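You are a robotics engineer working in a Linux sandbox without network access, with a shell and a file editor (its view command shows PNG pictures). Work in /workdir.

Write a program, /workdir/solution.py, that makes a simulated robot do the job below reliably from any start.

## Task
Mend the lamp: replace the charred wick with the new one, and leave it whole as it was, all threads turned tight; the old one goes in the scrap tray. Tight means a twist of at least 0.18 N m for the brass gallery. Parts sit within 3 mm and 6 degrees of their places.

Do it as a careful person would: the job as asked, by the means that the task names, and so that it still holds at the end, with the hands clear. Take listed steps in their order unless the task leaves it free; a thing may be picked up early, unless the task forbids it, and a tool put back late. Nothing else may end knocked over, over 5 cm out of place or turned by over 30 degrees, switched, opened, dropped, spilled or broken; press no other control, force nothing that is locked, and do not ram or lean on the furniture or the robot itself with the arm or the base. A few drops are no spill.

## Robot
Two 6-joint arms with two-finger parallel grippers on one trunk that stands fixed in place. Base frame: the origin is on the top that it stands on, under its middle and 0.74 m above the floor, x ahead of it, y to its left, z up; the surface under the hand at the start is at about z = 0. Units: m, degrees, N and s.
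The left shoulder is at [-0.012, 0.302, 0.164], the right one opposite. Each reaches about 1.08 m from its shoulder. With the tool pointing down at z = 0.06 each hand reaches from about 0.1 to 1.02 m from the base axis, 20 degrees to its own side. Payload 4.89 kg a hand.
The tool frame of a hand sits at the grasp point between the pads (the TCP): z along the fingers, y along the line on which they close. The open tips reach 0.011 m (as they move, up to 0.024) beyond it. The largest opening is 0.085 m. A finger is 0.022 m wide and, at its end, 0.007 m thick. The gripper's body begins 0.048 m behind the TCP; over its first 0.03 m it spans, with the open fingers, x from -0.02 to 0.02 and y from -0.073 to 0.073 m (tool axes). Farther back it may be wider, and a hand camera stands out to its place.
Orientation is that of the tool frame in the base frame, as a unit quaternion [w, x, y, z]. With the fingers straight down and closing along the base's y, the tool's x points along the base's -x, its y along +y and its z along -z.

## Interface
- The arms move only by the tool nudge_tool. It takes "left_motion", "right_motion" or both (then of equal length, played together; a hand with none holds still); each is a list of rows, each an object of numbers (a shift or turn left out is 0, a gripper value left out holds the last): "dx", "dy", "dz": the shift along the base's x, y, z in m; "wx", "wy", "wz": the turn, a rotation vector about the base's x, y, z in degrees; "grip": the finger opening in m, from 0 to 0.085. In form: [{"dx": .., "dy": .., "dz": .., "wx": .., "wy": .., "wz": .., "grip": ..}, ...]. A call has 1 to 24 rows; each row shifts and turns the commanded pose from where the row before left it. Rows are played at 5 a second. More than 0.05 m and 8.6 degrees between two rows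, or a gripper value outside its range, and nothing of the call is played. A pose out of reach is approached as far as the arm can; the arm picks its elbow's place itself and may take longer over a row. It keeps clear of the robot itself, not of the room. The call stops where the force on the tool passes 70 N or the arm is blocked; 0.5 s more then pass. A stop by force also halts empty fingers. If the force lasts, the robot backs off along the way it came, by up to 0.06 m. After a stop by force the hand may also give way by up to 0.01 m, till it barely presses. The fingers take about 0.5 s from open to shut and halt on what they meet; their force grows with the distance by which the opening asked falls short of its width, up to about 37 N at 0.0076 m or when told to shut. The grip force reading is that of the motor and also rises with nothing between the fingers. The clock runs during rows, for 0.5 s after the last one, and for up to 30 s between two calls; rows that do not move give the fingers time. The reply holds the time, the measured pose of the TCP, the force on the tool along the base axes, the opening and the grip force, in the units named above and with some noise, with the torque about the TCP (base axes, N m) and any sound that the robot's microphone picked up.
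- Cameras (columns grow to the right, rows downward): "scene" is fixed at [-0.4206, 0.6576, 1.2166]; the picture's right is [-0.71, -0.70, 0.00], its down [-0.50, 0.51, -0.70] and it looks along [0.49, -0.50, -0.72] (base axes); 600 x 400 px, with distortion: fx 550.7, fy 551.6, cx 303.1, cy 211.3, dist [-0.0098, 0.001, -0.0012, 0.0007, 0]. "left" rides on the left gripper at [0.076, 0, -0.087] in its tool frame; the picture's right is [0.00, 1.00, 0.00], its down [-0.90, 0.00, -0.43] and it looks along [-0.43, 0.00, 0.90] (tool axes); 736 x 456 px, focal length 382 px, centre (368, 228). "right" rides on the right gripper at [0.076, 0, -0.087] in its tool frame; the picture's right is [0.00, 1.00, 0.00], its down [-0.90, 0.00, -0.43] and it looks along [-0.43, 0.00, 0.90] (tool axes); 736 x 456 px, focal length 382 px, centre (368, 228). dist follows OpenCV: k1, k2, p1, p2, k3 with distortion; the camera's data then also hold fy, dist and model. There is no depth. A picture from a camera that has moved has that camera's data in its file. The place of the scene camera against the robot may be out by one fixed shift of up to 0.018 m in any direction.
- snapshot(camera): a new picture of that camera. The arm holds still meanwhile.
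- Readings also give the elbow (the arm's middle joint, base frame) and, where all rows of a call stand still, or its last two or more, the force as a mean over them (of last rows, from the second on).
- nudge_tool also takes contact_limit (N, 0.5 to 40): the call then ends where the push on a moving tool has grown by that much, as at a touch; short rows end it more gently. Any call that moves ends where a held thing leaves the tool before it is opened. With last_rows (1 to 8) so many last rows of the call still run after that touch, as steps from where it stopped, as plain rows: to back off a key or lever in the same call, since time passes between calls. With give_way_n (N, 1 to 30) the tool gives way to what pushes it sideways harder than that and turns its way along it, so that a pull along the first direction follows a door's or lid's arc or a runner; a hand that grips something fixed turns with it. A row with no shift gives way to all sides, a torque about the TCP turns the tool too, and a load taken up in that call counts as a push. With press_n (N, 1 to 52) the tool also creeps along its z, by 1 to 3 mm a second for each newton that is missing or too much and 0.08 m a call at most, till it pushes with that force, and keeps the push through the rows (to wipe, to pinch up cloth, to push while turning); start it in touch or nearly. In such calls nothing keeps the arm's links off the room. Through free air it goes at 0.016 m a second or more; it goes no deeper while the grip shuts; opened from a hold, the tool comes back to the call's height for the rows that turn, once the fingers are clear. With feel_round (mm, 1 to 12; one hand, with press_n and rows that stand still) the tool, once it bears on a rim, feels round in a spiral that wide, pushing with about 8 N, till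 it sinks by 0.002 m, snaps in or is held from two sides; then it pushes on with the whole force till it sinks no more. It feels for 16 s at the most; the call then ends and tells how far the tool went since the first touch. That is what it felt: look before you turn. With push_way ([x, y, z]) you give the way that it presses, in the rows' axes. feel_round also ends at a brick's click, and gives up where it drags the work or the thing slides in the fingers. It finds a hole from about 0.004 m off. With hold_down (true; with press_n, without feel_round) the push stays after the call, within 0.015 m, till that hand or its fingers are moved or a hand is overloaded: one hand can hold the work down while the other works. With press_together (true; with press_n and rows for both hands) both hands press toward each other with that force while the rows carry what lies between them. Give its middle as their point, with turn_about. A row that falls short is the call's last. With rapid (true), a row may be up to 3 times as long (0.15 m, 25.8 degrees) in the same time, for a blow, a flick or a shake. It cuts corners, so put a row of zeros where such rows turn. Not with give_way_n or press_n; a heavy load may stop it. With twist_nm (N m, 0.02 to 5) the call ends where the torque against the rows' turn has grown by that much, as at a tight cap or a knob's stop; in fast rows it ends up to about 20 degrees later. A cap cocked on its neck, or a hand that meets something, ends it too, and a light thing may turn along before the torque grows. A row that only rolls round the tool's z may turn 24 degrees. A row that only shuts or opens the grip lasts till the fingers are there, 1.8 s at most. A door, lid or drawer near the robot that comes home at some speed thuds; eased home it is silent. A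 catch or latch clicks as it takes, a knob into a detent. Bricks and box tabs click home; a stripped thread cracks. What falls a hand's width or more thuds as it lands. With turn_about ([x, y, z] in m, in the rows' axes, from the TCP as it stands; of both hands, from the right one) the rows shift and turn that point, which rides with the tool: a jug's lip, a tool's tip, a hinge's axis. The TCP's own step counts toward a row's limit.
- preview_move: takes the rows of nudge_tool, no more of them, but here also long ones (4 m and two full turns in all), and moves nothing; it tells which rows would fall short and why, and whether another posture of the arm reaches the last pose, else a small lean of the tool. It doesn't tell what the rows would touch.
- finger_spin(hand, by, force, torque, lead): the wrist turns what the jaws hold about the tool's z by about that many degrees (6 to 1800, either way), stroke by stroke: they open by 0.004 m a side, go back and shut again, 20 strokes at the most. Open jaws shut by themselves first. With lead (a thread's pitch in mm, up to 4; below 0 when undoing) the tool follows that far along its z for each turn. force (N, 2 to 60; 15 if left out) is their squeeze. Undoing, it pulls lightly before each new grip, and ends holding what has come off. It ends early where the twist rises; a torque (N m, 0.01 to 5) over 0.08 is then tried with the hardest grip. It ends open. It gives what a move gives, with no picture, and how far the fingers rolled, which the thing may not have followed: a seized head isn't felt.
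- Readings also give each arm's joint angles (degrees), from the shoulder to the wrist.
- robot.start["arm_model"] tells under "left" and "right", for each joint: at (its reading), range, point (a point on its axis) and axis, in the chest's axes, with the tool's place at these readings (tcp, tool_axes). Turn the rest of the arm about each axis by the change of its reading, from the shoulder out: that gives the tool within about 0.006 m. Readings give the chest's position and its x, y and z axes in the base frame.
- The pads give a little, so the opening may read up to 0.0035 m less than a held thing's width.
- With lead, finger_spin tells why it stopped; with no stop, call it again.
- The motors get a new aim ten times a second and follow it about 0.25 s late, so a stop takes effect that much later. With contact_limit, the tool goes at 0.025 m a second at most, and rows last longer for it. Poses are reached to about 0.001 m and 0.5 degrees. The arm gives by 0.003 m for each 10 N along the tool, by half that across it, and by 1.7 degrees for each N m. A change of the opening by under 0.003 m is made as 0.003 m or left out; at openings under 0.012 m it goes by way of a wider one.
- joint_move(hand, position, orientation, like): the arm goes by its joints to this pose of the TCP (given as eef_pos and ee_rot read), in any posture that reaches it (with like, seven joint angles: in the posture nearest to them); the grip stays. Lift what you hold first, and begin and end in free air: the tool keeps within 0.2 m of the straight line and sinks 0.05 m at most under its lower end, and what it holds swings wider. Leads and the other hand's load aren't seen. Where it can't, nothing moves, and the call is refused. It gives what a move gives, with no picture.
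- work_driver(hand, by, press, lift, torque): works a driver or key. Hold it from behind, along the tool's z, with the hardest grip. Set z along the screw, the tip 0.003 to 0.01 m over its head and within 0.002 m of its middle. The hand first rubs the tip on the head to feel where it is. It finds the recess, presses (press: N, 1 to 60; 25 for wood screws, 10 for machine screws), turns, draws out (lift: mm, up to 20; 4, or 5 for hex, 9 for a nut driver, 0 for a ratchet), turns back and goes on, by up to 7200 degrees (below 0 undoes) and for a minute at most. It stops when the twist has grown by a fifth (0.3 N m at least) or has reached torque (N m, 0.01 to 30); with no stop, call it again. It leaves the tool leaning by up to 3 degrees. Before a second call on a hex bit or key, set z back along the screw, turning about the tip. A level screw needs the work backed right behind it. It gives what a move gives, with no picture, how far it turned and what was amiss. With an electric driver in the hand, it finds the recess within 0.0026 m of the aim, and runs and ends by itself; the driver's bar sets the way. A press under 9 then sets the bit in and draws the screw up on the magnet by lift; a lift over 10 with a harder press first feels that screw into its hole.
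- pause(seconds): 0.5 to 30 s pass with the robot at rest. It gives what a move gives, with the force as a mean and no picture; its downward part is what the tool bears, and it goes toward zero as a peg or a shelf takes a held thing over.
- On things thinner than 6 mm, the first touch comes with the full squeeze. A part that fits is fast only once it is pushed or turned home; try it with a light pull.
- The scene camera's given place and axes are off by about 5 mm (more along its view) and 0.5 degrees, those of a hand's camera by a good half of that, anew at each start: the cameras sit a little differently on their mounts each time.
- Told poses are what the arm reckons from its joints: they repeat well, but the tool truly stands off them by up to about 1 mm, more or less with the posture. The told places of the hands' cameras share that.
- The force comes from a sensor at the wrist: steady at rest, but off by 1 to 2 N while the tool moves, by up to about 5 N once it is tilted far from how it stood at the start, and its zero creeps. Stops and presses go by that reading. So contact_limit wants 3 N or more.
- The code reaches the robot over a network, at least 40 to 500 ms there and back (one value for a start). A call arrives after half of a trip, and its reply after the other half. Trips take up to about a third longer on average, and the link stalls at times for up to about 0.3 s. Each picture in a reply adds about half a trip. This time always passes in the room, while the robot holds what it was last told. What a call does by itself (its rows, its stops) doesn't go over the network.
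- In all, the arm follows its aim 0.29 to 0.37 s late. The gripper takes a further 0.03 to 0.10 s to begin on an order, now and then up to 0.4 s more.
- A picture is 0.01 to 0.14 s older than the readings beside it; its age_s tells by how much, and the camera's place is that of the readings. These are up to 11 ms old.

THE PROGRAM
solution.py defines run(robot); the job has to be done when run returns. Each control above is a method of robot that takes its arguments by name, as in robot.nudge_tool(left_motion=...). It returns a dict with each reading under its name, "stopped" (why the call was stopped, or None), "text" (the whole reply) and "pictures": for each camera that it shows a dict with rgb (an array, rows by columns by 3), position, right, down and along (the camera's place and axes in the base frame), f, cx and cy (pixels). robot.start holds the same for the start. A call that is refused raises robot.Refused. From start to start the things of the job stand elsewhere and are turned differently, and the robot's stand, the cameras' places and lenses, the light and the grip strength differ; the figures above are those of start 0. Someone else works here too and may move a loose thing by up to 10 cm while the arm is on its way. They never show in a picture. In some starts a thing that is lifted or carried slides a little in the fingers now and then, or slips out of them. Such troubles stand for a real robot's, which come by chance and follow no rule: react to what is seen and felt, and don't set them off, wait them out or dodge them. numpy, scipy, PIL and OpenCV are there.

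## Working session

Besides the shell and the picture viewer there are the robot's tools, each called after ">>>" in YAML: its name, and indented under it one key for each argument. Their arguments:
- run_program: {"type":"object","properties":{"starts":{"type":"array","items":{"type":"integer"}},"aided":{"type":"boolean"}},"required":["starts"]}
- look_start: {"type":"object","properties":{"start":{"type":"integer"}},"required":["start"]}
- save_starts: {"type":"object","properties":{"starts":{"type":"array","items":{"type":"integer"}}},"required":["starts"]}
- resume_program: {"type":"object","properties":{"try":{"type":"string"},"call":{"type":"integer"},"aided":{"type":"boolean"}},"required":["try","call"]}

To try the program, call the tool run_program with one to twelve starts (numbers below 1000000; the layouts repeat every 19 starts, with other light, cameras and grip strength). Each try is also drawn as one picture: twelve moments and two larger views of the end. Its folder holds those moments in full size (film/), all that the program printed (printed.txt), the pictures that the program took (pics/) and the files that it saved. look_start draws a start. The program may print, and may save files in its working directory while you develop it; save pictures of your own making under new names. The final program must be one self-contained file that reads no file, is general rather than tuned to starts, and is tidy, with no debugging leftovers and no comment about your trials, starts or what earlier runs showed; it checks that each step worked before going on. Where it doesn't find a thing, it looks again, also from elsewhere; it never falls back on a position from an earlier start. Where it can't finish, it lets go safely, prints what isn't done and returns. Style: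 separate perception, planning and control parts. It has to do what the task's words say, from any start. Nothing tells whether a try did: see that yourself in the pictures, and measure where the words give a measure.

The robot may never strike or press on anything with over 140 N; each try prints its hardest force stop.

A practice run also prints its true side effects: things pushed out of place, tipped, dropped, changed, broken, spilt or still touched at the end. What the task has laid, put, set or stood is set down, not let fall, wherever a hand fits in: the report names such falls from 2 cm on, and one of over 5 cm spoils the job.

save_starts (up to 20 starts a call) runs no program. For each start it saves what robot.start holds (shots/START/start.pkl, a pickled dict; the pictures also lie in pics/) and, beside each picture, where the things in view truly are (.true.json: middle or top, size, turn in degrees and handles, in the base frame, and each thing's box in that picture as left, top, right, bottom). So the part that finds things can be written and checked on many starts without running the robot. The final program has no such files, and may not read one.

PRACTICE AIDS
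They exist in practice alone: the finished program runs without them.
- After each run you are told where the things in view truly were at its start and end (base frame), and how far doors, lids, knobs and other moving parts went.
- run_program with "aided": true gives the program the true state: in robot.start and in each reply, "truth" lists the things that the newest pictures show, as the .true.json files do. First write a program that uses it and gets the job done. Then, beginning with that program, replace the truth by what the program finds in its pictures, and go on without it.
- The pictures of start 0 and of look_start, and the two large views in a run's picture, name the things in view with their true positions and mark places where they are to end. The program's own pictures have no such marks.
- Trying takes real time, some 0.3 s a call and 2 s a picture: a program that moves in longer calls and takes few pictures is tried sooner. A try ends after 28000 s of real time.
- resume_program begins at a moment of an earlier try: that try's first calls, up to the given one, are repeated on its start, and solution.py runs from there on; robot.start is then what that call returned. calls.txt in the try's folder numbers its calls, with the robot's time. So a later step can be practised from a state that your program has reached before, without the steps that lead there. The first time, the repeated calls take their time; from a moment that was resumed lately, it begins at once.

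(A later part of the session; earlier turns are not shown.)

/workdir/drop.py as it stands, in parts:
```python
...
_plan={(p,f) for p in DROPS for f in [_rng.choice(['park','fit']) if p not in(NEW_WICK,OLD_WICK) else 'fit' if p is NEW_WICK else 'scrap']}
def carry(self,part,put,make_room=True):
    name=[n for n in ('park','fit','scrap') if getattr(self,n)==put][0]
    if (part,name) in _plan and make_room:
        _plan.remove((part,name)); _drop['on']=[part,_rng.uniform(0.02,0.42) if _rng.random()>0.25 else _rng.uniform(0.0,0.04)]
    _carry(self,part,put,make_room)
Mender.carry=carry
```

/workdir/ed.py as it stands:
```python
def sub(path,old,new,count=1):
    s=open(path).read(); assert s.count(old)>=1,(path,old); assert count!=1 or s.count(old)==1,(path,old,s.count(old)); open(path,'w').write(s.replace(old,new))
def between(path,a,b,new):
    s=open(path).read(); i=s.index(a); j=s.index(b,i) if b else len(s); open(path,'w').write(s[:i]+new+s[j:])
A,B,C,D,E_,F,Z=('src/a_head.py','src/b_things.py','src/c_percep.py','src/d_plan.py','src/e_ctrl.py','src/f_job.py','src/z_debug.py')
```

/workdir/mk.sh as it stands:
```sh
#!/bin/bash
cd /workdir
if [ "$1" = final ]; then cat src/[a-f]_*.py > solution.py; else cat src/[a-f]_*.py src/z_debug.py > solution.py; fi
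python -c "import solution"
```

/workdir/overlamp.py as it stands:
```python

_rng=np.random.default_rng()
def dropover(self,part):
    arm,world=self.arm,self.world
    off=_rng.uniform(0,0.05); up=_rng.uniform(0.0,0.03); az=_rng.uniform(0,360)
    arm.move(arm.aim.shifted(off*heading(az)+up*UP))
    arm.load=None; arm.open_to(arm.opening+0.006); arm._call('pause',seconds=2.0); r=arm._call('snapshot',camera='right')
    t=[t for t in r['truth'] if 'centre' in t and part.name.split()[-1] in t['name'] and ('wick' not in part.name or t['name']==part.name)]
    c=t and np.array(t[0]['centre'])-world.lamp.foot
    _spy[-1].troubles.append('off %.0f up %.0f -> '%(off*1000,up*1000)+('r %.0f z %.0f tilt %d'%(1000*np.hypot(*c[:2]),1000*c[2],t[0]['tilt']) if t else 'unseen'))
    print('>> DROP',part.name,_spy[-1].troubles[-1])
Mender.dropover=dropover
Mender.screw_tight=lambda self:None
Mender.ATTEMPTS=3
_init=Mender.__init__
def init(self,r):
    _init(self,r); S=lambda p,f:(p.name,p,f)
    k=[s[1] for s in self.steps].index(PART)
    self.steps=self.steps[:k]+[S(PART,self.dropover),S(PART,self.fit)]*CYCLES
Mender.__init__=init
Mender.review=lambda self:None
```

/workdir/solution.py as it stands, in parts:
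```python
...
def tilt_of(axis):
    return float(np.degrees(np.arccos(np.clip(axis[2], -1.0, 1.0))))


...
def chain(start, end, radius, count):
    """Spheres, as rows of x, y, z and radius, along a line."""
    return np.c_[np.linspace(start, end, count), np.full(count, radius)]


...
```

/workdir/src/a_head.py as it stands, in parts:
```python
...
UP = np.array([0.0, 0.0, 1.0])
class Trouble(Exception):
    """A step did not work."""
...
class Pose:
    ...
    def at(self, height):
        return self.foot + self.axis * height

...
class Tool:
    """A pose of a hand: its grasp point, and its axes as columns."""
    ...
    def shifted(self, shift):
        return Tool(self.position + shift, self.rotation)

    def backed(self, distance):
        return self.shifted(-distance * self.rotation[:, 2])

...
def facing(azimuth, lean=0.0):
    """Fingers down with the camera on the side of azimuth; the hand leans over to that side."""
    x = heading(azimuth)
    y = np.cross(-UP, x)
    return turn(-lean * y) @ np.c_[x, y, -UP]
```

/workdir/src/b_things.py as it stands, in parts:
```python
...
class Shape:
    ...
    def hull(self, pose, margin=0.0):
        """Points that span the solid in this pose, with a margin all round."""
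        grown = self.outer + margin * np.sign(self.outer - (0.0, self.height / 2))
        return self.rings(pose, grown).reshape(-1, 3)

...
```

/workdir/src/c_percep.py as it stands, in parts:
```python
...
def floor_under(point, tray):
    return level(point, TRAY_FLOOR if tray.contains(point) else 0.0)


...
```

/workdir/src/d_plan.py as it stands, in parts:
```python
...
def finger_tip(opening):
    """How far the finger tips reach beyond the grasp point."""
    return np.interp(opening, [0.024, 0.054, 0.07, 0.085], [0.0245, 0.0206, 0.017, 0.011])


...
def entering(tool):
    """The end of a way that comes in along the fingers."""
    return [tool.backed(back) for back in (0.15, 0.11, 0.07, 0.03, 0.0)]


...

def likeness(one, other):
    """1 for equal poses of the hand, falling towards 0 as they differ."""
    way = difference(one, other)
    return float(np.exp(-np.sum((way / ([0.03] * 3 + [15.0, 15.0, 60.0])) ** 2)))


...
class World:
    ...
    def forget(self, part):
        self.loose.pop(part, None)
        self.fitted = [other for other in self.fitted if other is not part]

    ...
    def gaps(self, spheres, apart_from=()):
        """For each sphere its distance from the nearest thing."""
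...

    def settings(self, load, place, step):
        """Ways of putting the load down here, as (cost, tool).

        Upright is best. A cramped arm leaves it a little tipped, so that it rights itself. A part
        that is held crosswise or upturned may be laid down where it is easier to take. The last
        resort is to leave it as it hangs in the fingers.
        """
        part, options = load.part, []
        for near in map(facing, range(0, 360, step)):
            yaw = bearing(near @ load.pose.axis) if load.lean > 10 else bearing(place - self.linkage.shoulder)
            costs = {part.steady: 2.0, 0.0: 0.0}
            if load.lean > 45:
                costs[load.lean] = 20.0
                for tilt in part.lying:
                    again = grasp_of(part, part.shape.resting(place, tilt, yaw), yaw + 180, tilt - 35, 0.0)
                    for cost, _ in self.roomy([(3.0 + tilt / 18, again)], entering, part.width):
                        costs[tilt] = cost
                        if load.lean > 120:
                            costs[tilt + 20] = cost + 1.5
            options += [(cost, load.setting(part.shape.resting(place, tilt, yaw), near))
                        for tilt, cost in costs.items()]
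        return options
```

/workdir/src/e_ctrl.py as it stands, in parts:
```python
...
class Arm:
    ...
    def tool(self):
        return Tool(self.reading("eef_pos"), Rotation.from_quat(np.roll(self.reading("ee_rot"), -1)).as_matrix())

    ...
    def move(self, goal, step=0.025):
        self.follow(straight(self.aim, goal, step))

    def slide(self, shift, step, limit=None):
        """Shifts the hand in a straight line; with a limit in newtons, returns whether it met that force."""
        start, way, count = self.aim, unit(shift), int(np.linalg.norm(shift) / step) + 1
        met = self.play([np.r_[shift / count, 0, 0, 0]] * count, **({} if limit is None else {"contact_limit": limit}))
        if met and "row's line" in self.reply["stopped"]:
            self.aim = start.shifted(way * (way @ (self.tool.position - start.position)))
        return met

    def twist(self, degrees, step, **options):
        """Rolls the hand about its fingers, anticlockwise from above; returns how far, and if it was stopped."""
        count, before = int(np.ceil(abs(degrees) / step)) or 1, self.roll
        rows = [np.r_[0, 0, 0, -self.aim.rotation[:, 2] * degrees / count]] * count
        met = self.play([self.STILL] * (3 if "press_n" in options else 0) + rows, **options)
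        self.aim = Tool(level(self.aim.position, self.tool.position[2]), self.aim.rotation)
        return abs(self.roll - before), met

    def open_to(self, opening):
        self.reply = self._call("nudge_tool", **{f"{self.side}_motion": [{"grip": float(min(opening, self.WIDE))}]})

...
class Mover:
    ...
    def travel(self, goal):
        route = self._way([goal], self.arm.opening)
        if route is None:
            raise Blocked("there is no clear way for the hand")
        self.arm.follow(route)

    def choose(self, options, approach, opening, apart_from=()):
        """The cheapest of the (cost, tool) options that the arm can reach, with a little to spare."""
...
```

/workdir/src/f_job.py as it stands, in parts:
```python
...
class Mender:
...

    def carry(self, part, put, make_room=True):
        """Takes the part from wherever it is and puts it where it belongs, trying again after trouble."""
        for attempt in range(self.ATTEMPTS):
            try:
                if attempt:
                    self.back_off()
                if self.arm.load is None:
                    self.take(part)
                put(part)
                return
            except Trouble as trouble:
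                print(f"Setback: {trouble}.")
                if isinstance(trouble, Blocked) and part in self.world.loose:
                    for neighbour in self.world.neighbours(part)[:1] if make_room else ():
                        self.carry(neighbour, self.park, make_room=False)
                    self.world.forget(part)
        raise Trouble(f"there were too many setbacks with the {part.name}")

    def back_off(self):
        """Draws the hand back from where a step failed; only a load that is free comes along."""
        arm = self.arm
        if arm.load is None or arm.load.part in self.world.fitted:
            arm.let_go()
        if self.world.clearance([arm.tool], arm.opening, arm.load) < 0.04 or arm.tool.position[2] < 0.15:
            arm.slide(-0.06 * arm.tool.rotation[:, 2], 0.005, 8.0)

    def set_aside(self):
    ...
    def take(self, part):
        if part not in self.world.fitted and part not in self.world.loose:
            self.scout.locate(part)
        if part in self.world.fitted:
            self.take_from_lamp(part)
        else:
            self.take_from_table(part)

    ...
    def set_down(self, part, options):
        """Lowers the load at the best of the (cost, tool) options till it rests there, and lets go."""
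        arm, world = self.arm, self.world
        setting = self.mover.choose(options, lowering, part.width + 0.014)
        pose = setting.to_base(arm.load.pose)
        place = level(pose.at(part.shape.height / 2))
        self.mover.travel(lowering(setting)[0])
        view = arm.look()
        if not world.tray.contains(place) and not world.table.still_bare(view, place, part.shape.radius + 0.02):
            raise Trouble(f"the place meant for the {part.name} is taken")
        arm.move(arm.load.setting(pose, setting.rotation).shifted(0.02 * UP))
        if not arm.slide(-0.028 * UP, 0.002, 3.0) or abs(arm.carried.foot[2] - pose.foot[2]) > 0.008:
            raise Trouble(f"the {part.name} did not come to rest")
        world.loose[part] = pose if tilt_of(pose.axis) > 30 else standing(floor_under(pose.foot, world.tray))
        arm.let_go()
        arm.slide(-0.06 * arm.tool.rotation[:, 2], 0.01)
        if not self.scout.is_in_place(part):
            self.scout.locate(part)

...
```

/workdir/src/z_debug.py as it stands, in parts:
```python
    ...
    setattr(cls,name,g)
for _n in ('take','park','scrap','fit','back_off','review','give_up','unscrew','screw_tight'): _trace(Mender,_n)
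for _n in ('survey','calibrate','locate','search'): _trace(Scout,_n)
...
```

>>> run_program:
  starts: [210,211,213,216]
  aided: true

```text
start 210: the program ran to its end; ended at 385 s after 229 calls; force stops 0; side effects: none; picture: runs/035_start210/film.png
truly, at the start (base frame, m): new wick middle [0.269, 0.145, 0.018], turned 140.0 degrees; glass chimney middle [0.15, 0.0, 0.178], turned -90.0 degrees; green shade middle [0.15, 0.0, 0.159], turned -90.0 degrees; scrap tray top [0.264, -0.187, 0.004], turned -120.0 degrees; leaflet middle [0.444, 0.34, 0.133], turned -96.0 degrees
truly, at the end (base frame, m): new wick middle [0.269, 0.145, 0.018], turned 140.0 degrees; perforated thimble middle [0.398, -0.599, 0.012], turned -79.0 degrees; glass chimney middle [0.444, -0.045, 0.068], turned -180.0 degrees; green shade middle [0.43, -0.36, 0.044], turned 135.0 degrees; brass gallery middle [0.15, 0.0, 0.107], turned -90.0 degrees; scrap tray top [0.264, -0.187, 0.004], turned -120.0 degrees; scrap tray middle [0.264, -0.187, 0.013], turned -120.0 degrees
                                                                                                                                                                                                                                                                                                                                                                                                                                                                                                                                                                                                                                                                                                                                                                                                                                                                                                                                                                                                                                                                                                                                                                                                                                                                                                                                  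                                                                                                                                                                                                                                                                                                                                                                                                                                                                                                                                                                                                                                                                                                                                                                                                                                                                                                              
EVENTS 12 TROUBLES ['off 26 up 3 -> unseen', '#161 the thimble slipped out of the fingers', '#207 the right hand did not get where it was sent', '#209 the right hand did not get where it was sent', '#209 there were too many setbacks with the thimble', '#211 the right hand did not get where it was sent', '#229 the hand cannot get there']

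start 211: the program ran to its end; ended at 656 s after 434 calls; force stops 0; side effects: none; picture: runs/035_start211/film.png
truly, at the start (base frame, m): new wick middle [0.224, 0.214, 0.018], turned 58.0 degrees; glass chimney middle [0.15, 0.1, 0.178], turned -90.0 degrees; green shade middle [0.15, 0.1, 0.159], turned -90.0 degrees; scrap tray top [0.278, -0.103, 0.004], turned -94.0 degrees; leaflet middle [0.406, 0.441, 0.133], turned -89.0 degrees; oil lamp font middle [0.15, 0.1, 0.065], turned -90.0 degrees; scrap tray middle [0.278, -0.103, 0.013], turned -94.0 degrees
truly, at the end (base frame, m): new wick middle [0.224, 0.214, 0.018], turned 58.0 degrees; perforated thimble middle [0.06, 0.041, 0.012], turned 92.0 degrees; glass chimney middle [0.384, 0.075, 0.068], turned -170.0 degrees; green shade middle [0.385, -0.36, 0.044], turned 130.0 degrees; brass gallery middle [0.15, 0.1, 0.107], turned -90.0 degrees; scrap tray top [0.278, -0.103, 0.004], turned -94.0 degrees; scrap tray middle [0.278, -0.103, 0.013], turned -94.0 degrees
                                                                                                                                                                                                                                                                                                                                                                                                                                                                                                                                                                                                                                                                                                                                                                                                                                                                                                                                                                                                                                                                                                                                                                                                                                                                                                                                                            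                                                                                                                                                                                                                                                                                                                                                                                                                                                                                                                                                                                                                                                                                                                                                                                                              
EVENTS 14 TROUBLES ['off 47 up 0 -> r 208 z 15 tilt 180', 'stuck thimble', 'off 9 up 13 -> unseen', '#231 the thimble does not show on the lamp', '#243 the hand cannot get there', 'stuck thimble', 'stuck thimble', 'off 21 up 17 -> r 109 z 12 tilt 106', '#424 the hand cannot get there', '#427 the hand cannot get there', '#430 the hand cannot get there', '#430 there were too many setbacks with the thimble']

start 213: the program ran to its end; ended at 344 s after 213 calls; force stops 0; side effects: none; picture: runs/035_start213/film.png
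truly, at the start (base frame, m): new wick middle [0.171, 0.035, 0.018], turned 132.0 degrees; glass chimney middle [0.15, -0.1, 0.178], turned -90.0 degrees; green shade middle [0.15, -0.1, 0.159], turned -90.0 degrees; scrap tray top [0.255, -0.281, 0.004], turned -89.0 degrees; leaflet middle [0.469, 0.125, 0.133], turned -98.0 degrees
truly, at the end (base frame, m): new wick middle [0.443, -0.254, 0.018], turned -138.0 degrees; perforated thimble middle [0.202, -0.044, 0.012], turned -76.0 degrees; glass chimney middle [0.219, 0.195, 0.068], turned -140.0 degrees; green shade middle [0.385, -0.524, 0.044], turned 114.0 degrees; brass gallery middle [0.15, -0.1, 0.107], turned -90.0 degrees; scrap tray top [0.255, -0.281, 0.004], turned -89.0 degrees; scrap tray middle [0.255, -0.281, 0.013], turned -89.0 degrees; oil lamp font middle [0.15, -0.1, 0.065], turned -90.0 degrees
                                                                                                                                                                                                                                                                                                                                                                                                                                                                                                                                                                                                                                                                                                                                                                                                                                                                                                                                                                                                                                                                                                                                                                                                                                                                                                                                                                                                                                                                                                                                                              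                                                                                                                                                                                                                                                                                                                                                                                                                                                                                                                                                                                                                                                                                                                                                                                                                  
EVENTS 2 TROUBLES ['off 19 up 5 -> r 76 z 12 tilt 51', '#136 the hand cannot get there', '#205 the hand cannot get there', '#209 the hand cannot get there', '#209 there were too many setbacks with the thimble']

start 216: the program ran to its end; ended at 814 s after 444 calls; force stops 0; side effects: none; picture: runs/035_start216/film.png
truly, at the start (base frame, m): new wick middle [0.153, 0.267, 0.018], turned 34.0 degrees; glass chimney middle [0.15, 0.0, 0.178], turned -90.0 degrees; green shade middle [0.15, 0.0, 0.159], turned -90.0 degrees; scrap tray top [0.266, -0.283, 0.004], turned -114.0 degrees; leaflet middle [0.412, 0.207, 0.133], turned -86.0 degrees
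truly, at the end (base frame, m): new wick middle [0.153, 0.267, 0.018], turned 34.0 degrees; perforated thimble middle [0.15, 0.0, 0.133], turned 58.0 degrees; glass chimney middle [0.43, -0.149, 0.068], turned 169.0 degrees; green shade middle [0.43, -0.495, 0.044], turned 123.0 degrees; brass gallery middle [0.15, 0.0, 0.107], turned -90.0 degrees; scrap tray top [0.266, -0.283, 0.004], turned -114.0 degrees; scrap tray middle [0.266, -0.283, 0.013], turned -114.0 degrees
                                                                                                                                                                                                                                                                                                                                                                                                                                                                                                                                                                                                                                                                                                                                                                                                                                                                                                                                                                                                                                                                                                                                                                                                                                                                                                                                                                                                                                                                                                                                                                                                                                                                                                                                                                                                                                                                                                                                                                                               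                                                                                                                                                                                                                                                                                                                                                                                                                                      
EVENTS 22 TROUBLES ['off 43 up 2 -> unseen', 'off 41 up 16 -> r 181 z 12 tilt 51', 'off 9 up 6 -> r 212 z 12 tilt 106', 'off 38 up 8 -> r 177 z 12 tilt 106']
```

```bash
cd /workdir; sed -n '/>> DROP thimble/,$p' runs/035_start210/printed.txt | grep -v "found thimble False\|preview every" | awk '/found thimble True/{f=1} f' | cut -c1-230 | sed -n '1,100p' | grep -v "^Setback\|^>> back" | tail -n +12 | head -75
```

```text
   #104 t=206 n=9 d=[23.4  -5.5  -8.7  27.38] -> [160.9 215.3 170.9] F [0.3, -0.9, 1.0] Tz -0.02 op 0.0384 0.1  
  inplace thimble True [134.16 298.66  15.95] [ 0.3  -0.92 -0.27] [0.43, 0.25, 0.2]
   #106 t=209 n=5 d=[ -9.5   29.5  -84.7    0.29] -> [151.7 244.9  85.4] F [-0.1, -1.7, 0.7] Tz -0.05 op 0.0384 0.1  
  inplace thimble True [134.03 299.89  15.25] [ 0.29 -0.92 -0.27] [0.53, 0.22, 0.13]
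   #108 t=210 n=1 d=[0 0 0 0] 0.038-> [151.7 244.8  85.6] F [-0.3, -1.7, 0.7] Tz -0.06 op 0.0384 0.1  
   #109 t=212 n=2 d=[-0.3  0.8  0.3 -0.3] -> [150.9 245.4  86.3] F [-0.2, -1.8, 0.3] Tz -0.06 op 0.0384 0.0  
   #110 t=215 n=13 d=[ -6.3  20.  -57.3   0. ] {'contact_limit': 5.0}-> [144.9 265.6  28.9] F [-0.3, -1.2, 1.1] Tz -0.05 op 0.0384 0.1  
   #111 t=217 n=1 d=[0 0 0 0] 0.0-> [144.9 265.6  28.9] F [-0.4, -1.3, 0.9] Tz -0.05 op 0.0177 30.5  
   #112 t=219 n=6 d=[ 3.1 -9.8 28.2  0. ] -> [147.6 255.9  56.7] F [-0.1, -1.4, -0.5] Tz -0.05 op 0.0177 30.9  
EVENT #113 t=221 SLIDE perforated thimble [-13.24   0.4   22.62] -> [-16.87  -0.03  23.31] tilt 105 at [0.16 0.23 0.14]
   #113 t=221 n=5 d=[  9.4  -29.5   84.4   -0.03] -> [157.3 226.3 141.1] F [-0.5, -0.8, 0.2] Tz -0.05 op 0.0177 30.5  
>> fit thimble
>> park thimble
  chose [204.31 255.4   40.  ] roll 73 lean 32
EVENT #116 t=228 SLIDE perforated thimble [-16.87  -0.03  23.31] -> [-16.47   0.2   23.92] tilt 53 at [0.2  0.26 0.14]
   #116 t=228 n=18 d=[47.   29.1  -1.3  36.38] -> [204.4 255.4 140. ] F [-0.3, 0.1, 1.0] Tz 0.04 op 0.0177 30.6  
  held [-27.36   0.13  22.07] [57.14  0.15] q 0.28
   #118 t=231 n=5 d=[  0.     0.   -80.    -0.01] -> [204.6 255.5  60.6] F [-0.6, 0.2, 1.3] Tz 0.06 op 0.0177 30.7  
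   #119 t=234 n=15 d=[  0.   0. -28.   0.] {'contact_limit': 3.0}-> [204.4 255.5  41. ] F [-0.1, 0.5, 1.9] Tz 0.03 op 0.0177 31.0 stopped in row 13 (right hand): the force on the tool changed by as much as was asked; the 
   #120 t=236 n=1 d=[0 0 0 0] 0.0317-> [204.4 255.5  41. ] F [-0.4, 0.3, 1.6] Tz 0.04 op 0.0324 0.0  
   #121 t=238 n=7 d=[-27.2  15.7  51.1   0. ] -> [176.6 270.9  92.5] F [0.3, -0.2, 0.7] Tz 0.03 op 0.0324 0.1  
  inplace thimble True [191.88 263.32   2.98] [ 0.7  -0.4   0.59] [0.59, 0.29, 0.2]
>> take thimble
  chose [219.24 247.48  34.76] roll -85 lean 29
   #124 t=241 n=1 d=[0 0 0 0] 0.038-> [176.7 271.   92.4] F [0.0, -0.1, 0.8] Tz 0.04 op 0.0384 0.0  
   #126 t=247 n=24 d=[  84.9   -46.6    96.4  -138.48] -> [261.7 224.6 188.2] F [-1.2, -0.8, 0.7] Tz -0.07 op 0.0384 0.0  
   #127 t=249 n=8 d=[ 19.7  -13.3  -22.3  -32.76] -> [281.5 211.4 166.1] F [-0.7, -0.9, 0.1] Tz -0.1 op 0.0384 0.1  
  inplace thimble True [191.36 263.75   3.19] [ 0.69 -0.4   0.6 ] [0.75, 0.32, 0.12]
   #129 t=252 n=5 d=[-37.9   22.4  -78.6    0.18] -> [243.3 234.3  87.3] F [-0.2, -1.3, 0.2] Tz -0.12 op 0.0384 0.1  
  inplace thimble True [191.54 263.62   3.26] [ 0.69 -0.4   0.6 ] [0.7, 0.31, 0.25]
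   #131 t=254 n=1 d=[0 0 0 0] 0.038-> [243.4 234.3  87.4] F [-0.1, -1.4, 0.3] Tz -0.13 op 0.0384 0.0  
   #132 t=255 n=2 d=[ 0.2  -0.2  -0.1   0.03] -> [243.4 234.2  87.4] F [0.1, -1.3, 0.6] Tz -0.11 op 0.0384 0.0  
   #133 t=258 n=12 d=[-25.   14.3 -52.3   0. ] {'contact_limit': 5.0}-> [219.1 247.8  35.3] F [-0.5, -1.2, 0.5] Tz -0.12 op 0.0384 0.0  
   #134 t=260 n=1 d=[0 0 0 0] 0.0-> [219.1 247.7  35.5] F [-0.6, -1.5, 0.6] Tz -0.13 op 0.0173 30.7  
   #135 t=262 n=7 d=[12.5 -7.2 26.3  0. ] -> [231.1 240.1  61.4] F [-0.8, -0.7, -0.4] Tz -0.11 op 0.0173 30.7  
   #136 t=264 n=5 d=[ 37.8  -21.7   78.8    0.02] -> [269.2 218.4 140.7] F [-0.5, -0.9, -0.7] Tz -0.12 op 0.0173 30.2  
>> park thimble
  chose [201.68 249.25  44.81] roll -8 lean 25
EVENT #139 t=271 SLIDE perforated thimble [ 6.18  0.01 30.  ] -> [ 6.64  0.19 29.93] tilt 2 at [0.2  0.25 0.14]
   #139 t=271 n=23 d=[-67.5   30.3    4.5   76.88] -> [202.1 249.4 145. ] F [0.0, -1.4, 0.9] Tz 0.03 op 0.0173 30.8  
  held [12.86  0.16 44.24] [-23.78   0.18] q 0.50
   #141 t=274 n=5 d=[  0.2   -0.2  -79.3    0.01] -> [202.2 248.5  65.3] F [-0.6, -0.8, 0.7] Tz 0.0 op 0.0173 31.1  
   #142 t=277 n=15 d=[  0.   0. -28.   0.] {'contact_limit': 3.0}-> [201.9 248.8  45.2] F [-0.2, -1.4, 2.2] Tz 0.02 op 0.0173 31.0 stopped in row 13 (right hand): the force on the tool changed by as much as was asked; the 
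   #143 t=278 n=1 d=[0 0 0 0] 0.0313-> [201.9 248.8  45.1] F [-0.4, -1.4, 1.6] Tz 0.01 op 0.0313 0.0  
   #144 t=281 n=7 d=[-12.2 -21.5  54.7   0. ] -> [189.3 227.2 100. ] F [-0.6, -1.0, 0.5] Tz -0.01 op 0.0313 0.1  
  inplace thimble True [205.71 255.41  -0.02] [0. 0. 1.] [0.75, 0.14, 0.07]
>> take thimble
  chose [205.71 255.41  41.48] roll -7 lean 0
   #147 t=284 n=1 d=[0 0 0 0] 0.038-> [189.4 227.2  99.8] F [-0.3, -0.7, 0.2] Tz -0.01 op 0.0384 0.1  
   #149 t=287 n=11 d=[15.9  27.9  91.6   0.05] -> [205.7 255.7 191.2] F [-0.6, -1.2, 0.8] Tz 0.0 op 0.0384 0.1  
  inplace thimble True [205.45 254.85   0.  ] [0. 0. 1.] [0.67, 0.38, 0.22]
   #151 t=290 n=5 d=[ -0.2   -0.6  -89.9   -0.02] -> [205.5 254.6 101.6] F [-0.8, -0.4, 0.5] Tz 0.0 op 0.0384 0.2  
  inplace thimble True [205.55 255.05   0.01] [0. 0. 1.] [0.83, 0.36, 0.16]
   #153 t=291 n=1 d=[0 0 0 0] 0.038-> [205.5 254.5 101.7] F [-0.4, -0.4, 0.8] Tz 0.0 op 0.0384 0.0  
   #154 t=293 n=2 d=[ 0.1   0.3   0.   -0.02] -> [205.5 254.5 101.7] F [-0.3, -0.6, 0.9] Tz 0.0 op 0.0384 0.0  
   #155 t=296 n=13 d=[  0.   0. -60.   0.] {'contact_limit': 5.0}-> [205.6 254.8  41.8] F [-0.2, -0.4, 1.0] Tz 0.01 op 0.0384 0.0  
   #156 t=298 n=1 d=[0 0 0 0] 0.0-> [205.6 254.8  41.7] F [0.1, -0.3, 1.1] Tz 0.01 op 0.0177 30.9  
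   #157 t=300 n=7 d=[ 0.  0. 30.  0.] -> [205.6 255.   70.9] F [-0.1, -0.3, 0.2] Tz 0.0 op 0.0177 31.2  
   #158 t=302 n=5 d=[ 0.    0.1  89.9  -0.02] -> [205.4 254.6 161.1] F [0.1, 0.0, 0.0] Tz 0.0 op 0.0177 30.4  
  chose [150.08   0.31 198.69] roll 60 lean 0
EVENT #161 t=305 SLIDE perforated thimble [-0.15 -0.32 26.9 ] -> [-59.49  36.51 194.89] tilt 54 at [0.19 0.2  0.21]
   #161 t=305 n=15 d=[ -55.5  -254.7    37.3    59.72] -> [193.6 200.6 206.5] F [0.0, -0.3, 0.2] Tz 0.01 op 0.0 23.2 stopped in row 6 (right hand): the held thing left the tool; the commanded pose is now the [('heard', 'thud')]
TROUBLE the thimble slipped out of the fingers
EVENT #162 t=306 MOVE perforated thimble [0.175, 0.269, 0.012] -> [0.16, 0.275, 0.012] tilt 106 yaw 128.0->23.0 tcp [0.19 0.2  0.21]
   #162 t=306 n=1 d=[0 0 0 0] 0.014-> [193.7 200.7 206.9] F [0.2, -0.1, 0.2] Tz 0.01 op 0.014 0.0  
>> take thimble
>> locate thimble
   #163 t=308 n=1 d=[0 0 0 0] 0.085-> [193.7 200.7 206.9] F [-0.1, -0.3, 0.5] Tz 0.01 op 0.0851 0.2  
  found thimble True (array([172.01, 277.3 ,   3.14]), array([-0.8 , -0.11,  0.59]))
   #165 preview right hand would fall short: row 18, 19 (row 18: the arm would meet the robot's body; short by 0.023 m and 0.0 degrees; no clear posture reaches the l
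   #166 preview right hand would fall short: row 14, 15 (row 14: the arm would meet the robot's body; short by 0.023 m and 0.0 degrees; no clear posture reaches the l
   #167 preview right hand would fall short: row 17, 18 (row 17: the arm would meet the robot's body; short by 0.015 m and 0.0 degrees; no clear posture reaches the l
   #168 preview right hand would fall short: row 14, 15 (row 14: the arm would meet the robot's body; short by 0.015 m and 0.0 degrees; no clear posture reaches the l
   #169 preview right hand would fall short: row 17, 18 (row 17: the arm would meet the robot's body; short by 0.004 m and 0.0 degrees; no clear posture reaches the l
   #170 preview right hand would fall short: row 14, 15 (row 14: the arm would meet the robot's body; short by 0.004 m and 0.0 degrees; no clear posture reaches the l
```

```bash
cd /workdir; awk '/#176 /{f=1} f' runs/035_start210/printed.txt | grep -v "preview" | cut -c1-260 | sed -n '1,100p' | grep -v "^Setback\|^>> back" | tail -n +16 | head -34; grep "#20[0-9] preview" runs/035_start210/printed.txt | cut -c1-200
```

```text
   #194 t=341 n=1 d=[0 0 0 0] 0.0-> [143.5 283.5  28.3] F [-0.9, -0.3, 1.6] Tz 0.04 op 0.0177 30.6  
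   #195 t=344 n=7 d=[-4.8  2.2 29.5  0. ] -> [138.5 285.1  57.6] F [-0.5, -0.6, 0.5] Tz 0.02 op 0.0177 30.5  
   #196 t=346 n=5 d=[-14.2    6.4   88.6    0.06] -> [124.3 291.7 146.3] F [-0.4, -0.6, 0.4] Tz 0.02 op 0.0177 31.3  
>> fit thimble
>> park thimble
  chose [ 399.23 -598.66   36.56] roll -20 lean 41
   #199 t=355 n=24 d=[ 390.8  -357.4    85.3   -82.27] -> [514.6 -65.8 231.8] F [0.2, 0.7, 0.3] Tz -0.01 op 0.0177 30.5  
EVENT #200 t=361 SLIDE perforated thimble [15.32  0.43 18.61] -> [15.36 -0.07 18.56] tilt 60 at [ 0.45 -0.55  0.23]
   #200 t=361 n=24 d=[ -64.9 -484.2    0.   -93.8] -> [ 449.6 -549.6  231.4] F [0.2, 0.8, 1.1] Tz -0.03 op 0.0177 31.2  
EVENT #201 t=364 SLIDE perforated thimble [15.36 -0.07 18.56] -> [15.63 -0.45 18.35] tilt 55 at [ 0.4  -0.6   0.14]
   #201 t=364 n=10 d=[-50.8  -48.9  -95.   -17.36] -> [ 399.2 -598.4  136.1] F [-0.4, 0.9, 1.0] Tz 0.03 op 0.0177 30.8  
  held [29.8   0.01 17.75] [-57.05  -0.08] q 0.59
   #203 t=366 n=5 d=[  0.    -0.1  -80.2    0.05] -> [ 398.5 -598.3   67.5] F [0.2, 0.8, 1.0] Tz -0.01 op 0.0177 31.2  [('right hand out of reach, approached as far as the arm can', "row 4 (row 4: the arm would meet the robot's body; short by 0.011 m and 0.0 d
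   #204 t=368 n=3 d=[  0.8   -0.3  -11.2   -0.07] -> [ 399.4 -598.9   56.3] F [-0.4, 0.8, 1.2] Tz 0.04 op 0.0177 30.9  
   #205 t=371 n=15 d=[  0.   0. -28.   0.] {'contact_limit': 3.0}-> [ 399.6 -598.9   36.1] F [-0.4, 0.5, 1.4] Tz 0.07 op 0.0177 30.8 stopped in row 13 (right hand): the force on the tool changed by as much as was asked; the 
EVENT #206 t=372 MOVE perforated thimble [0.4, -0.6, 0.012] -> [0.398, -0.599, 0.012] tilt 51 yaw -88.0->-79.0 tcp [ 0.4  -0.6   0.04]
   #206 t=372 n=1 d=[0 0 0 0] 0.0317-> [ 399.6 -598.9   36.1] F [-0.3, 0.7, 0.8] Tz 0.04 op 0.032 0.0  
   #207 t=374 n=6 d=[-19.9  34.3  45.1   0. ] -> [ 397.5 -594.8   41.2] F [0.0, 0.5, 0.4] Tz 0.0 op 0.032 0.1  [('right hand out of reach, approached as far as the arm can', "row 2 (row 2: the arm would meet the robot's body; short by 0.01 m and 0.0 degrees)")
TROUBLE the right hand did not get where it was sent
   #208 t=375 n=1 d=[0 0 0 0] 0.046-> [ 397.5 -594.8   41.2] F [0.0, 0.4, 0.5] Tz 0.01 op 0.046 0.0  
   #209 t=376 n=12 d=[-19.9  34.3  45.1   0. ] {'contact_limit': 8.0}-> [ 397.5 -594.8   41.2] F [-0.1, 0.6, 0.5] Tz 0.0 op 0.046 0.0  [('right hand out of reach, approached as far as the arm can', "row 1 (row 1: the arm would meet the robot's body; short by 0
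TROUBLE the right hand did not get where it was sent
TROUBLE there were too many setbacks with the thimble
>> give_up 
Stopped: there were too many setbacks with the thimble.
   #210 t=378 n=1 d=[0 0 0 0] 0.06-> [ 397.5 -594.8   41.2] F [-0.2, 0.3, 0.4] Tz 0.03 op 0.06 0.1  
   #211 t=379 n=12 d=[-19.9  34.3  45.1   0. ] {'contact_limit': 8.0}-> [ 397.5 -594.8   41.2] F [-0.1, 0.6, 0.6] Tz 0.01 op 0.06 0.0  [('right hand out of reach, approached as far as the arm can', "row 1 (row 1: the arm would meet the robot's body; short by 0
TROUBLE the right hand did not get where it was sent
While clearing up: the right hand did not get where it was sent.
TROUBLE the hand cannot get there
While clearing up: the hand cannot get there.
Not done: thimble; thimble; thimble; thimble; thimble; thimble; thimble.
mount [-0.24  1.37  3.12 -0.06  0.17  0.1 ] cpu 29
                                                                                                                                                                                                                                                                    
```

```bash
cd /workdir; cat > e2.py <<'EOF'
from ed import *
sub(E_,'''    def twist(self, degrees''','''    def draw_back(self):
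        """Takes the hand back along its fingers, or straight up where the arm cannot do that."""
        try:
            self.slide(-0.06 * self.tool.rotation[:, 2], 0.005, 8.0)
        except Trouble:
            self.slide(0.06 * UP, 0.005, 8.0)

    def twist(self, degrees''')
sub(F,'''            arm.slide(-0.06 * arm.tool.rotation[:, 2], 0.005, 8.0)
''','''            arm.draw_back()
''')
sub(F,'''        arm.slide(-0.06 * arm.tool.rotation[:, 2], 0.01)
''','''        arm.draw_back()
''')
sub(D,'''def likeness(one, other):''','''def pushing(tool):
    """The end of a way that comes in along the fingers and then goes sideways."""
    return entering(tool) + [tool.shifted(way * tool.rotation[:, 1]) for way in (0.02, 0.04, 0.06)]


def likeness(one, other):''')
sub(D,'''    def settings(self, load''','''    def pushes(self, part):
        """Ways of pushing a loose part with shut fingers, as (cost, tool); the cheap ones lead into the open."""
        pose, options = self.loose[part], []
        middle = pose.at(part.shape.height / 2)
        for azimuth, lean in product(range(0, 360, 15), range(-48, 49, 12)):
            rotation = facing(azimuth, lean)
            edge, way, fingers = rotation.T
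            behind = ((middle - part.shape.hull(pose)) @ way).max() + 0.013
            tips = floor_under(middle, self.tray) - behind * way + (0.003 + 0.011 * abs(edge[2])) * UP
            room = self.gaps(np.array([np.r_[middle + 0.05 * way + z * UP, 0] for z in (0.0, 0.05, 0.1)]), (part,))
            options.append((abs(lean) / 30 - 100 * min(room.min(), 0.1), Tool(tips - finger_tip(0) * fingers, rotation)))
        return options

    def settings(self, load''')
between(F,'    def carry(self, part, put','    def back_off','''    def carry(self, part, put, may_clear=True):
        """Takes the part from wherever it is and puts it where it belongs, trying again after trouble."""
        blocked = False
        for attempt in range(self.ATTEMPTS):
            try:
                if attempt:
                    self.back_off()
                if blocked and may_clear and part in self.world.loose:
                    self.make_room(part, attempt)
                if self.arm.load is None:
                    self.take(part)
                put(part)
                return
            except Trouble as trouble:
                print(f"Setback: {trouble}.")
                blocked = isinstance(trouble, Blocked)
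        raise Trouble(f"there were too many setbacks with the {part.name}")

    def make_room(self, part, attempt):
        """Frees a part that the hand cannot get at: moves its neighbour away, or pushes it into the open."""
        arm, world = self.arm, self.world
        neighbours, options = world.neighbours(part), world.pushes(part)
        if neighbours and attempt % 2:
            self.carry(neighbours[0], self.park, may_clear=False)
        else:
            start = self.mover.choose(options, pushing, 0.0, (part,))
            arm.open_to(0.0)
            self.mover.travel(start.backed(0.15))
            arm.move(start.backed(0.05))
            if not arm.slide(0.05 * start.rotation[:, 2], 0.005, 4.0):
                arm.slide(0.06 * start.rotation[:, 1], 0.004, 4.0)
            arm.draw_back()
        world.forget(part)

''')
EOF
python e2.py; sed -i 's/def carry(self,part,put,make_room=True)/def carry(self,part,put,may_clear=True)/; s/and make_room:/and may_clear:/; s/_carry(self,part,put,make_room)/_carry(self,part,put,may_clear)/' drop.py; sed -i "s/'back_off','review'/'back_off','make_room','review'/" src/z_debug.py; ./mk.sh
```

```text
(no output)
```

```bash
cd /workdir; cat > e2.py <<'EOF'
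from ed import *
between(F,'    def make_room(self','    def back_off','''    def make_room(self, part):
        """Frees a loose part that the hand cannot get at: pushes it into the open, or moves its neighbour away."""
        try:
            self.push_aside(part)
        except Blocked:
            for neighbour in self.world.neighbours(part)[:1]:
                self.carry(neighbour, self.park, may_clear=False)
        finally:
            self.world.forget(part)

    def push_aside(self, part):
        arm = self.arm
        start = self.mover.choose(self.world.pushes(part), pushing, 0.0, (part,))
        arm.open_to(0.0)
        self.mover.travel(start.backed(0.15))
        arm.move(start.backed(0.05))
        if not arm.slide(0.05 * start.rotation[:, 2], 0.005, 4.0):
            arm.slide(0.06 * start.rotation[:, 1], 0.004, 4.0)
        arm.draw_back()

''')
sub(F,'self.make_room(part, attempt)','self.make_room(part)')
between(D,'    def pushes(self, part):','    def settings(self, load','''    def pushes(self, part):
        """Ways of pushing a fallen part with shut fingers, as (cost, tool); the cheap ones lead into the open."""
        pose, options = self.loose[part], []
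        middle = pose.at(part.shape.height / 2)
        for azimuth, lean in product(range(0, 360, 15), range(-48, 49, 12)) if tilt_of(pose.axis) > 30 else ():
            rotation = facing(azimuth, lean)
            edge, way, fingers = rotation.T
            behind = ((middle - part.shape.hull(pose)) @ way).max() + 0.013
            tips = floor_under(middle, self.tray) - behind * way + (0.003 + 0.011 * abs(edge[2])) * UP
            goal = middle + 0.05 * way
            room = min(self.gaps(chain(goal, goal + 0.1 * UP, 0.0, 3), (part,)).min(), 0.1)
            options.append((abs(lean) / 30 - 100 * room, Tool(tips - finger_tip(0.0) * fingers, rotation)))
        return options

''')
EOF
python e2.py; ./mk.sh; echo 'PART,CYCLES=GALLERY,3' >> solution.py; cat overlamp.py >> solution.py; sed -i 's/Mender.ATTEMPTS=3/Mender.ATTEMPTS=2/' solution.py; python -c "import solution"
```

```text
(no output)
```

>>> run_program:
  starts: [210,211,213,216,215,217]
  aided: true

```text
start 210: the program ran to its end; ended at 609 s after 353 calls; force stops 0; side effects: none; picture: runs/036_start210/film.png
truly, at the start (base frame, m): new wick middle [0.269, 0.145, 0.018], turned 140.0 degrees; glass chimney middle [0.15, 0.0, 0.178], turned -90.0 degrees; green shade middle [0.15, 0.0, 0.159], turned -90.0 degrees; scrap tray top [0.264, -0.187, 0.004], turned -120.0 degrees; leaflet middle [0.444, 0.34, 0.133], turned -96.0 degrees
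truly, at the end (base frame, m): new wick middle [0.269, 0.145, 0.018], turned 140.0 degrees; perforated thimble middle [0.205, 0.255, 0.015], turned -149.0 degrees; glass chimney middle [0.445, -0.045, 0.068], turned -179.0 degrees; green shade middle [0.43, -0.36, 0.044], turned 135.0 degrees; brass gallery middle [0.148, -0.042, 0.127], turned 19.0 degrees; charred wick middle [0.149, 0.0, 0.103], turned -90.0 degrees; scrap tray top [0.264, -0.187, 0.004], turned -120.0 degrees; scrap tray middle [0.264, -0.187, 0.013], turned -120.0 degrees
                                                                                                                                                                                                                                                                                                                                                                                                                                                                                                                                                                                                                                                                                                                                                                                                                                                                                                                                                                                                                                                                                                                                                                                                                                                                                                                                                                                                                                                                                                                                                                                                                                                                                                                                                                                                                                                                                                                      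                                                                                                                                                                                                                                                                                                                                                                                                                                              
EVENTS 1 TROUBLES ['off 36 up 19 -> r 42 z 127 tilt 31', '#235 the hand cannot get there', '#235 the gallery is not to be found', '#348 the gallery is not to be found', '#348 there were too many setbacks with the gallery']

start 211: the program ran to its end; ended at 316 s after 170 calls; force stops 0; side effects: none; picture: runs/036_start211/film.png
truly, at the start (base frame, m): new wick middle [0.224, 0.214, 0.018], turned 58.0 degrees; glass chimney middle [0.15, 0.1, 0.178], turned -90.0 degrees; green shade middle [0.15, 0.1, 0.159], turned -90.0 degrees; scrap tray top [0.278, -0.103, 0.004], turned -94.0 degrees; leaflet middle [0.406, 0.441, 0.133], turned -89.0 degrees; oil lamp font middle [0.15, 0.1, 0.065], turned -90.0 degrees; scrap tray middle [0.278, -0.103, 0.013], turned -94.0 degrees
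truly, at the end (base frame, m): new wick middle [0.224, 0.214, 0.018], turned 58.0 degrees; perforated thimble middle [0.46, -0.165, 0.015], turned 160.0 degrees; glass chimney middle [0.384, 0.075, 0.068], turned -170.0 degrees; green shade middle [0.4, -0.375, 0.044], turned 130.0 degrees; brass gallery middle [0.145, 0.098, 0.125], turned 29.0 degrees; scrap tray top [0.278, -0.103, 0.004], turned -94.0 degrees; scrap tray middle [0.278, -0.103, 0.013], turned -94.0 degrees
                                                                                                                                                                                                                                                                                                                                                                                                                                                                                                                                                                                                                                                                                                                                                                                                                                                                                                                                                                                                                                                                                                                                                                                                                                                                                                                                                                                                                                                                                                                                                                                                                                                                                                                                                                                                                                                                                                                                                                                           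                                                                                                                                                                                                                                                                                                                                                                                                
EVENTS 1 TROUBLES ['off 3 up 4 -> r 6 z 125 tilt 19', '#148 the gallery does not show on the lamp', '#166 the gallery does not show on the lamp', '#166 there were too many setbacks with the gallery']

start 213: the program ran to its end; ended at 530 s after 353 calls; force stops 0; side effects: none; picture: runs/036_start213/film.png
truly, at the start (base frame, m): new wick middle [0.171, 0.035, 0.018], turned 132.0 degrees; glass chimney middle [0.15, -0.1, 0.178], turned -90.0 degrees; green shade middle [0.15, -0.1, 0.159], turned -90.0 degrees; scrap tray top [0.255, -0.281, 0.004], turned -89.0 degrees; leaflet middle [0.469, 0.125, 0.133], turned -98.0 degrees
truly, at the end (base frame, m): new wick middle [0.171, 0.035, 0.018], turned 132.0 degrees; perforated thimble middle [0.444, -0.255, 0.015], turned 160.0 degrees; glass chimney middle [0.219, 0.194, 0.068], turned -140.0 degrees; green shade middle [0.37, -0.539, 0.044], turned 115.0 degrees; brass gallery middle [0.107, -0.102, 0.112], turned 91.0 degrees; charred wick middle [0.149, -0.1, 0.103], turned -91.0 degrees; scrap tray top [0.255, -0.281, 0.004], turned -89.0 degrees; scrap tray middle [0.255, -0.281, 0.013], turned -89.0 degrees; oil lamp font middle [0.149, -0.101, 0.065], turned -90.0 degrees
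                                                                                                                                                                                                                                                                                                                                                                                                                                                                                                                                                                                                                                                                                                                                                                                                                                                                                                                                                                                                                                                                                                                                                                                                                                                                                                                                                                                                                                                                                                                                                                                                                                                                                                                                                                                                                                                                                                                                                                                                                                                                                                                                                                                                                                                                                                                                                                    
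EVENTS 1 TROUBLES ['off 20 up 27 -> r 43 z 112 tilt 90', '#235 the hand cannot get there', '#235 the gallery is not to be found', '#348 the gallery is not to be found', '#348 there were too many setbacks with the gallery']

start 216: the program ran to its end; ended at 639 s after 354 calls; force stops 0; side effects: none; picture: runs/036_start216/film.png
truly, at the start (base frame, m): new wick middle [0.153, 0.267, 0.018], turned 34.0 degrees; glass chimney middle [0.15, 0.0, 0.178], turned -90.0 degrees; green shade middle [0.15, 0.0, 0.159], turned -90.0 degrees; scrap tray top [0.266, -0.283, 0.004], turned -114.0 degrees; leaflet middle [0.412, 0.207, 0.133], turned -86.0 degrees
truly, at the end (base frame, m): new wick middle [0.153, 0.267, 0.018], turned 34.0 degrees; perforated thimble middle [0.235, 0.18, 0.015], turned 166.0 degrees; glass chimney middle [0.4, -0.15, 0.068], turned 166.0 degrees; green shade middle [0.43, -0.495, 0.044], turned 120.0 degrees; brass gallery middle [0.172, 0.03, 0.127], turned 20.0 degrees; charred wick middle [0.15, -0.001, 0.103], turned -90.0 degrees; scrap tray top [0.266, -0.283, 0.004], turned -114.0 degrees; scrap tray middle [0.266, -0.283, 0.013], turned -114.0 degrees
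                                                                                                                                                                                                                                                                                                                                                                                                                                                                                                                                                                                                                                                                                                                                                                                                                                                                                                                                                                                                                                                                                                                                                                                                                                                                                                                                                                                                                                                                                                                                                                                                                                                                                                                                                                                                                                                                                                                                                                                                                                                                                                                                                                                                                                                                                                                                                                    
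EVENTS 2 TROUBLES ['off 41 up 15 -> r 37 z 127 tilt 23', '#236 the hand cannot get there', '#236 the gallery is not to be found', '#349 the gallery is not to be found', '#349 there were too many setbacks with the gallery']

start 215: the program ran to its end; ended at 514 s after 353 calls; force stops 0; side effects: none; picture: runs/036_start215/film.png
truly, at the start (base frame, m): new wick middle [0.153, 0.235, 0.018], turned 46.0 degrees; glass chimney middle [0.15, 0.1, 0.178], turned -90.0 degrees; green shade middle [0.15, 0.1, 0.159], turned -90.0 degrees; brass gallery middle [0.15, 0.1, 0.107], turned -90.0 degrees; leaflet middle [0.439, 0.424, 0.133], turned -93.0 degrees; oil lamp font middle [0.15, 0.1, 0.065], turned -90.0 degrees
truly, at the end (base frame, m): new wick middle [0.153, 0.235, 0.018], turned 46.0 degrees; perforated thimble middle [0.4, -0.435, 0.015], turned 115.0 degrees; glass chimney middle [0.385, -0.24, 0.068], turned 160.0 degrees; green shade middle [0.37, -0.015, 0.044], turned 175.0 degrees; brass gallery middle [0.111, 0.118, 0.112], turned 63.0 degrees; charred wick middle [0.15, 0.099, 0.103], turned -90.0 degrees; scrap tray top [0.144, -0.212, 0.004], turned -62.0 degrees
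                                                                                                                                                                                                                                                                                                                                                                                                                                                                                                                                                                                                                                                                                                                                                                                                                                                                                                                                                                                                                                                                                                                                                                                                                                                                                                                                                                                                                                                                                                                                                                                                                                                                                                                                                                                                                                                                                                                                                                                                                                                                                                                                                                                                                                                                                                                                                                    
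EVENTS 1 TROUBLES ['off 18 up 19 -> r 43 z 112 tilt 90', '#235 the hand cannot get there', '#235 the gallery is not to be found', '#348 the gallery is not to be found', '#348 there were too many setbacks with the gallery']

start 217: the program ran to its end; ended at 581 s after 362 calls; force stops 0; side effects: none; picture: runs/036_start217/film.png
truly, at the start (base frame, m): new wick middle [0.011, 0.145, 0.018], turned -67.0 degrees; glass chimney middle [0.15, 0.1, 0.178], turned -90.0 degrees; green shade middle [0.15, 0.1, 0.159], turned -90.0 degrees; scrap tray top [0.347, -0.128, 0.004], turned -124.0 degrees; leaflet middle [0.425, 0.288, 0.133], turned -74.0 degrees; scrap tray middle [0.347, -0.128, 0.013], turned -124.0 degrees
truly, at the end (base frame, m): new wick middle [0.011, 0.145, 0.018], turned -67.0 degrees; perforated thimble middle [0.325, 0.044, 0.015], turned -170.0 degrees; glass chimney middle [0.205, -0.091, 0.068], turned -170.0 degrees; green shade middle [0.43, -0.42, 0.044], turned 130.0 degrees; brass gallery middle [0.119, 0.078, 0.127], turned 29.0 degrees; charred wick middle [0.15, 0.1, 0.103], turned -90.0 degrees; scrap tray top [0.347, -0.128, 0.004], turned -124.0 degrees; scrap tray middle [0.347, -0.128, 0.013], turned -124.0 degrees
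                                                                                                                                                                                                                                                                                                                                                                                                                                                                                                                                                                                                                                                                                                                                                                                                                                                                                                                                                                                                                                                                                                                                                                                                                                                                                                                                                                                                                                                                                                                                                                                                                                                                                                                                                                                                                                                                                                                                                                                                                                                                                                                                                                                                                                                                                                                                                                    
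EVENTS 1 TROUBLES ['off 43 up 16 -> r 38 z 127 tilt 22', '#244 the hand cannot get there', '#244 the gallery is not to be found', '#357 the gallery is not to be found', '#357 there were too many setbacks with the gallery']
```

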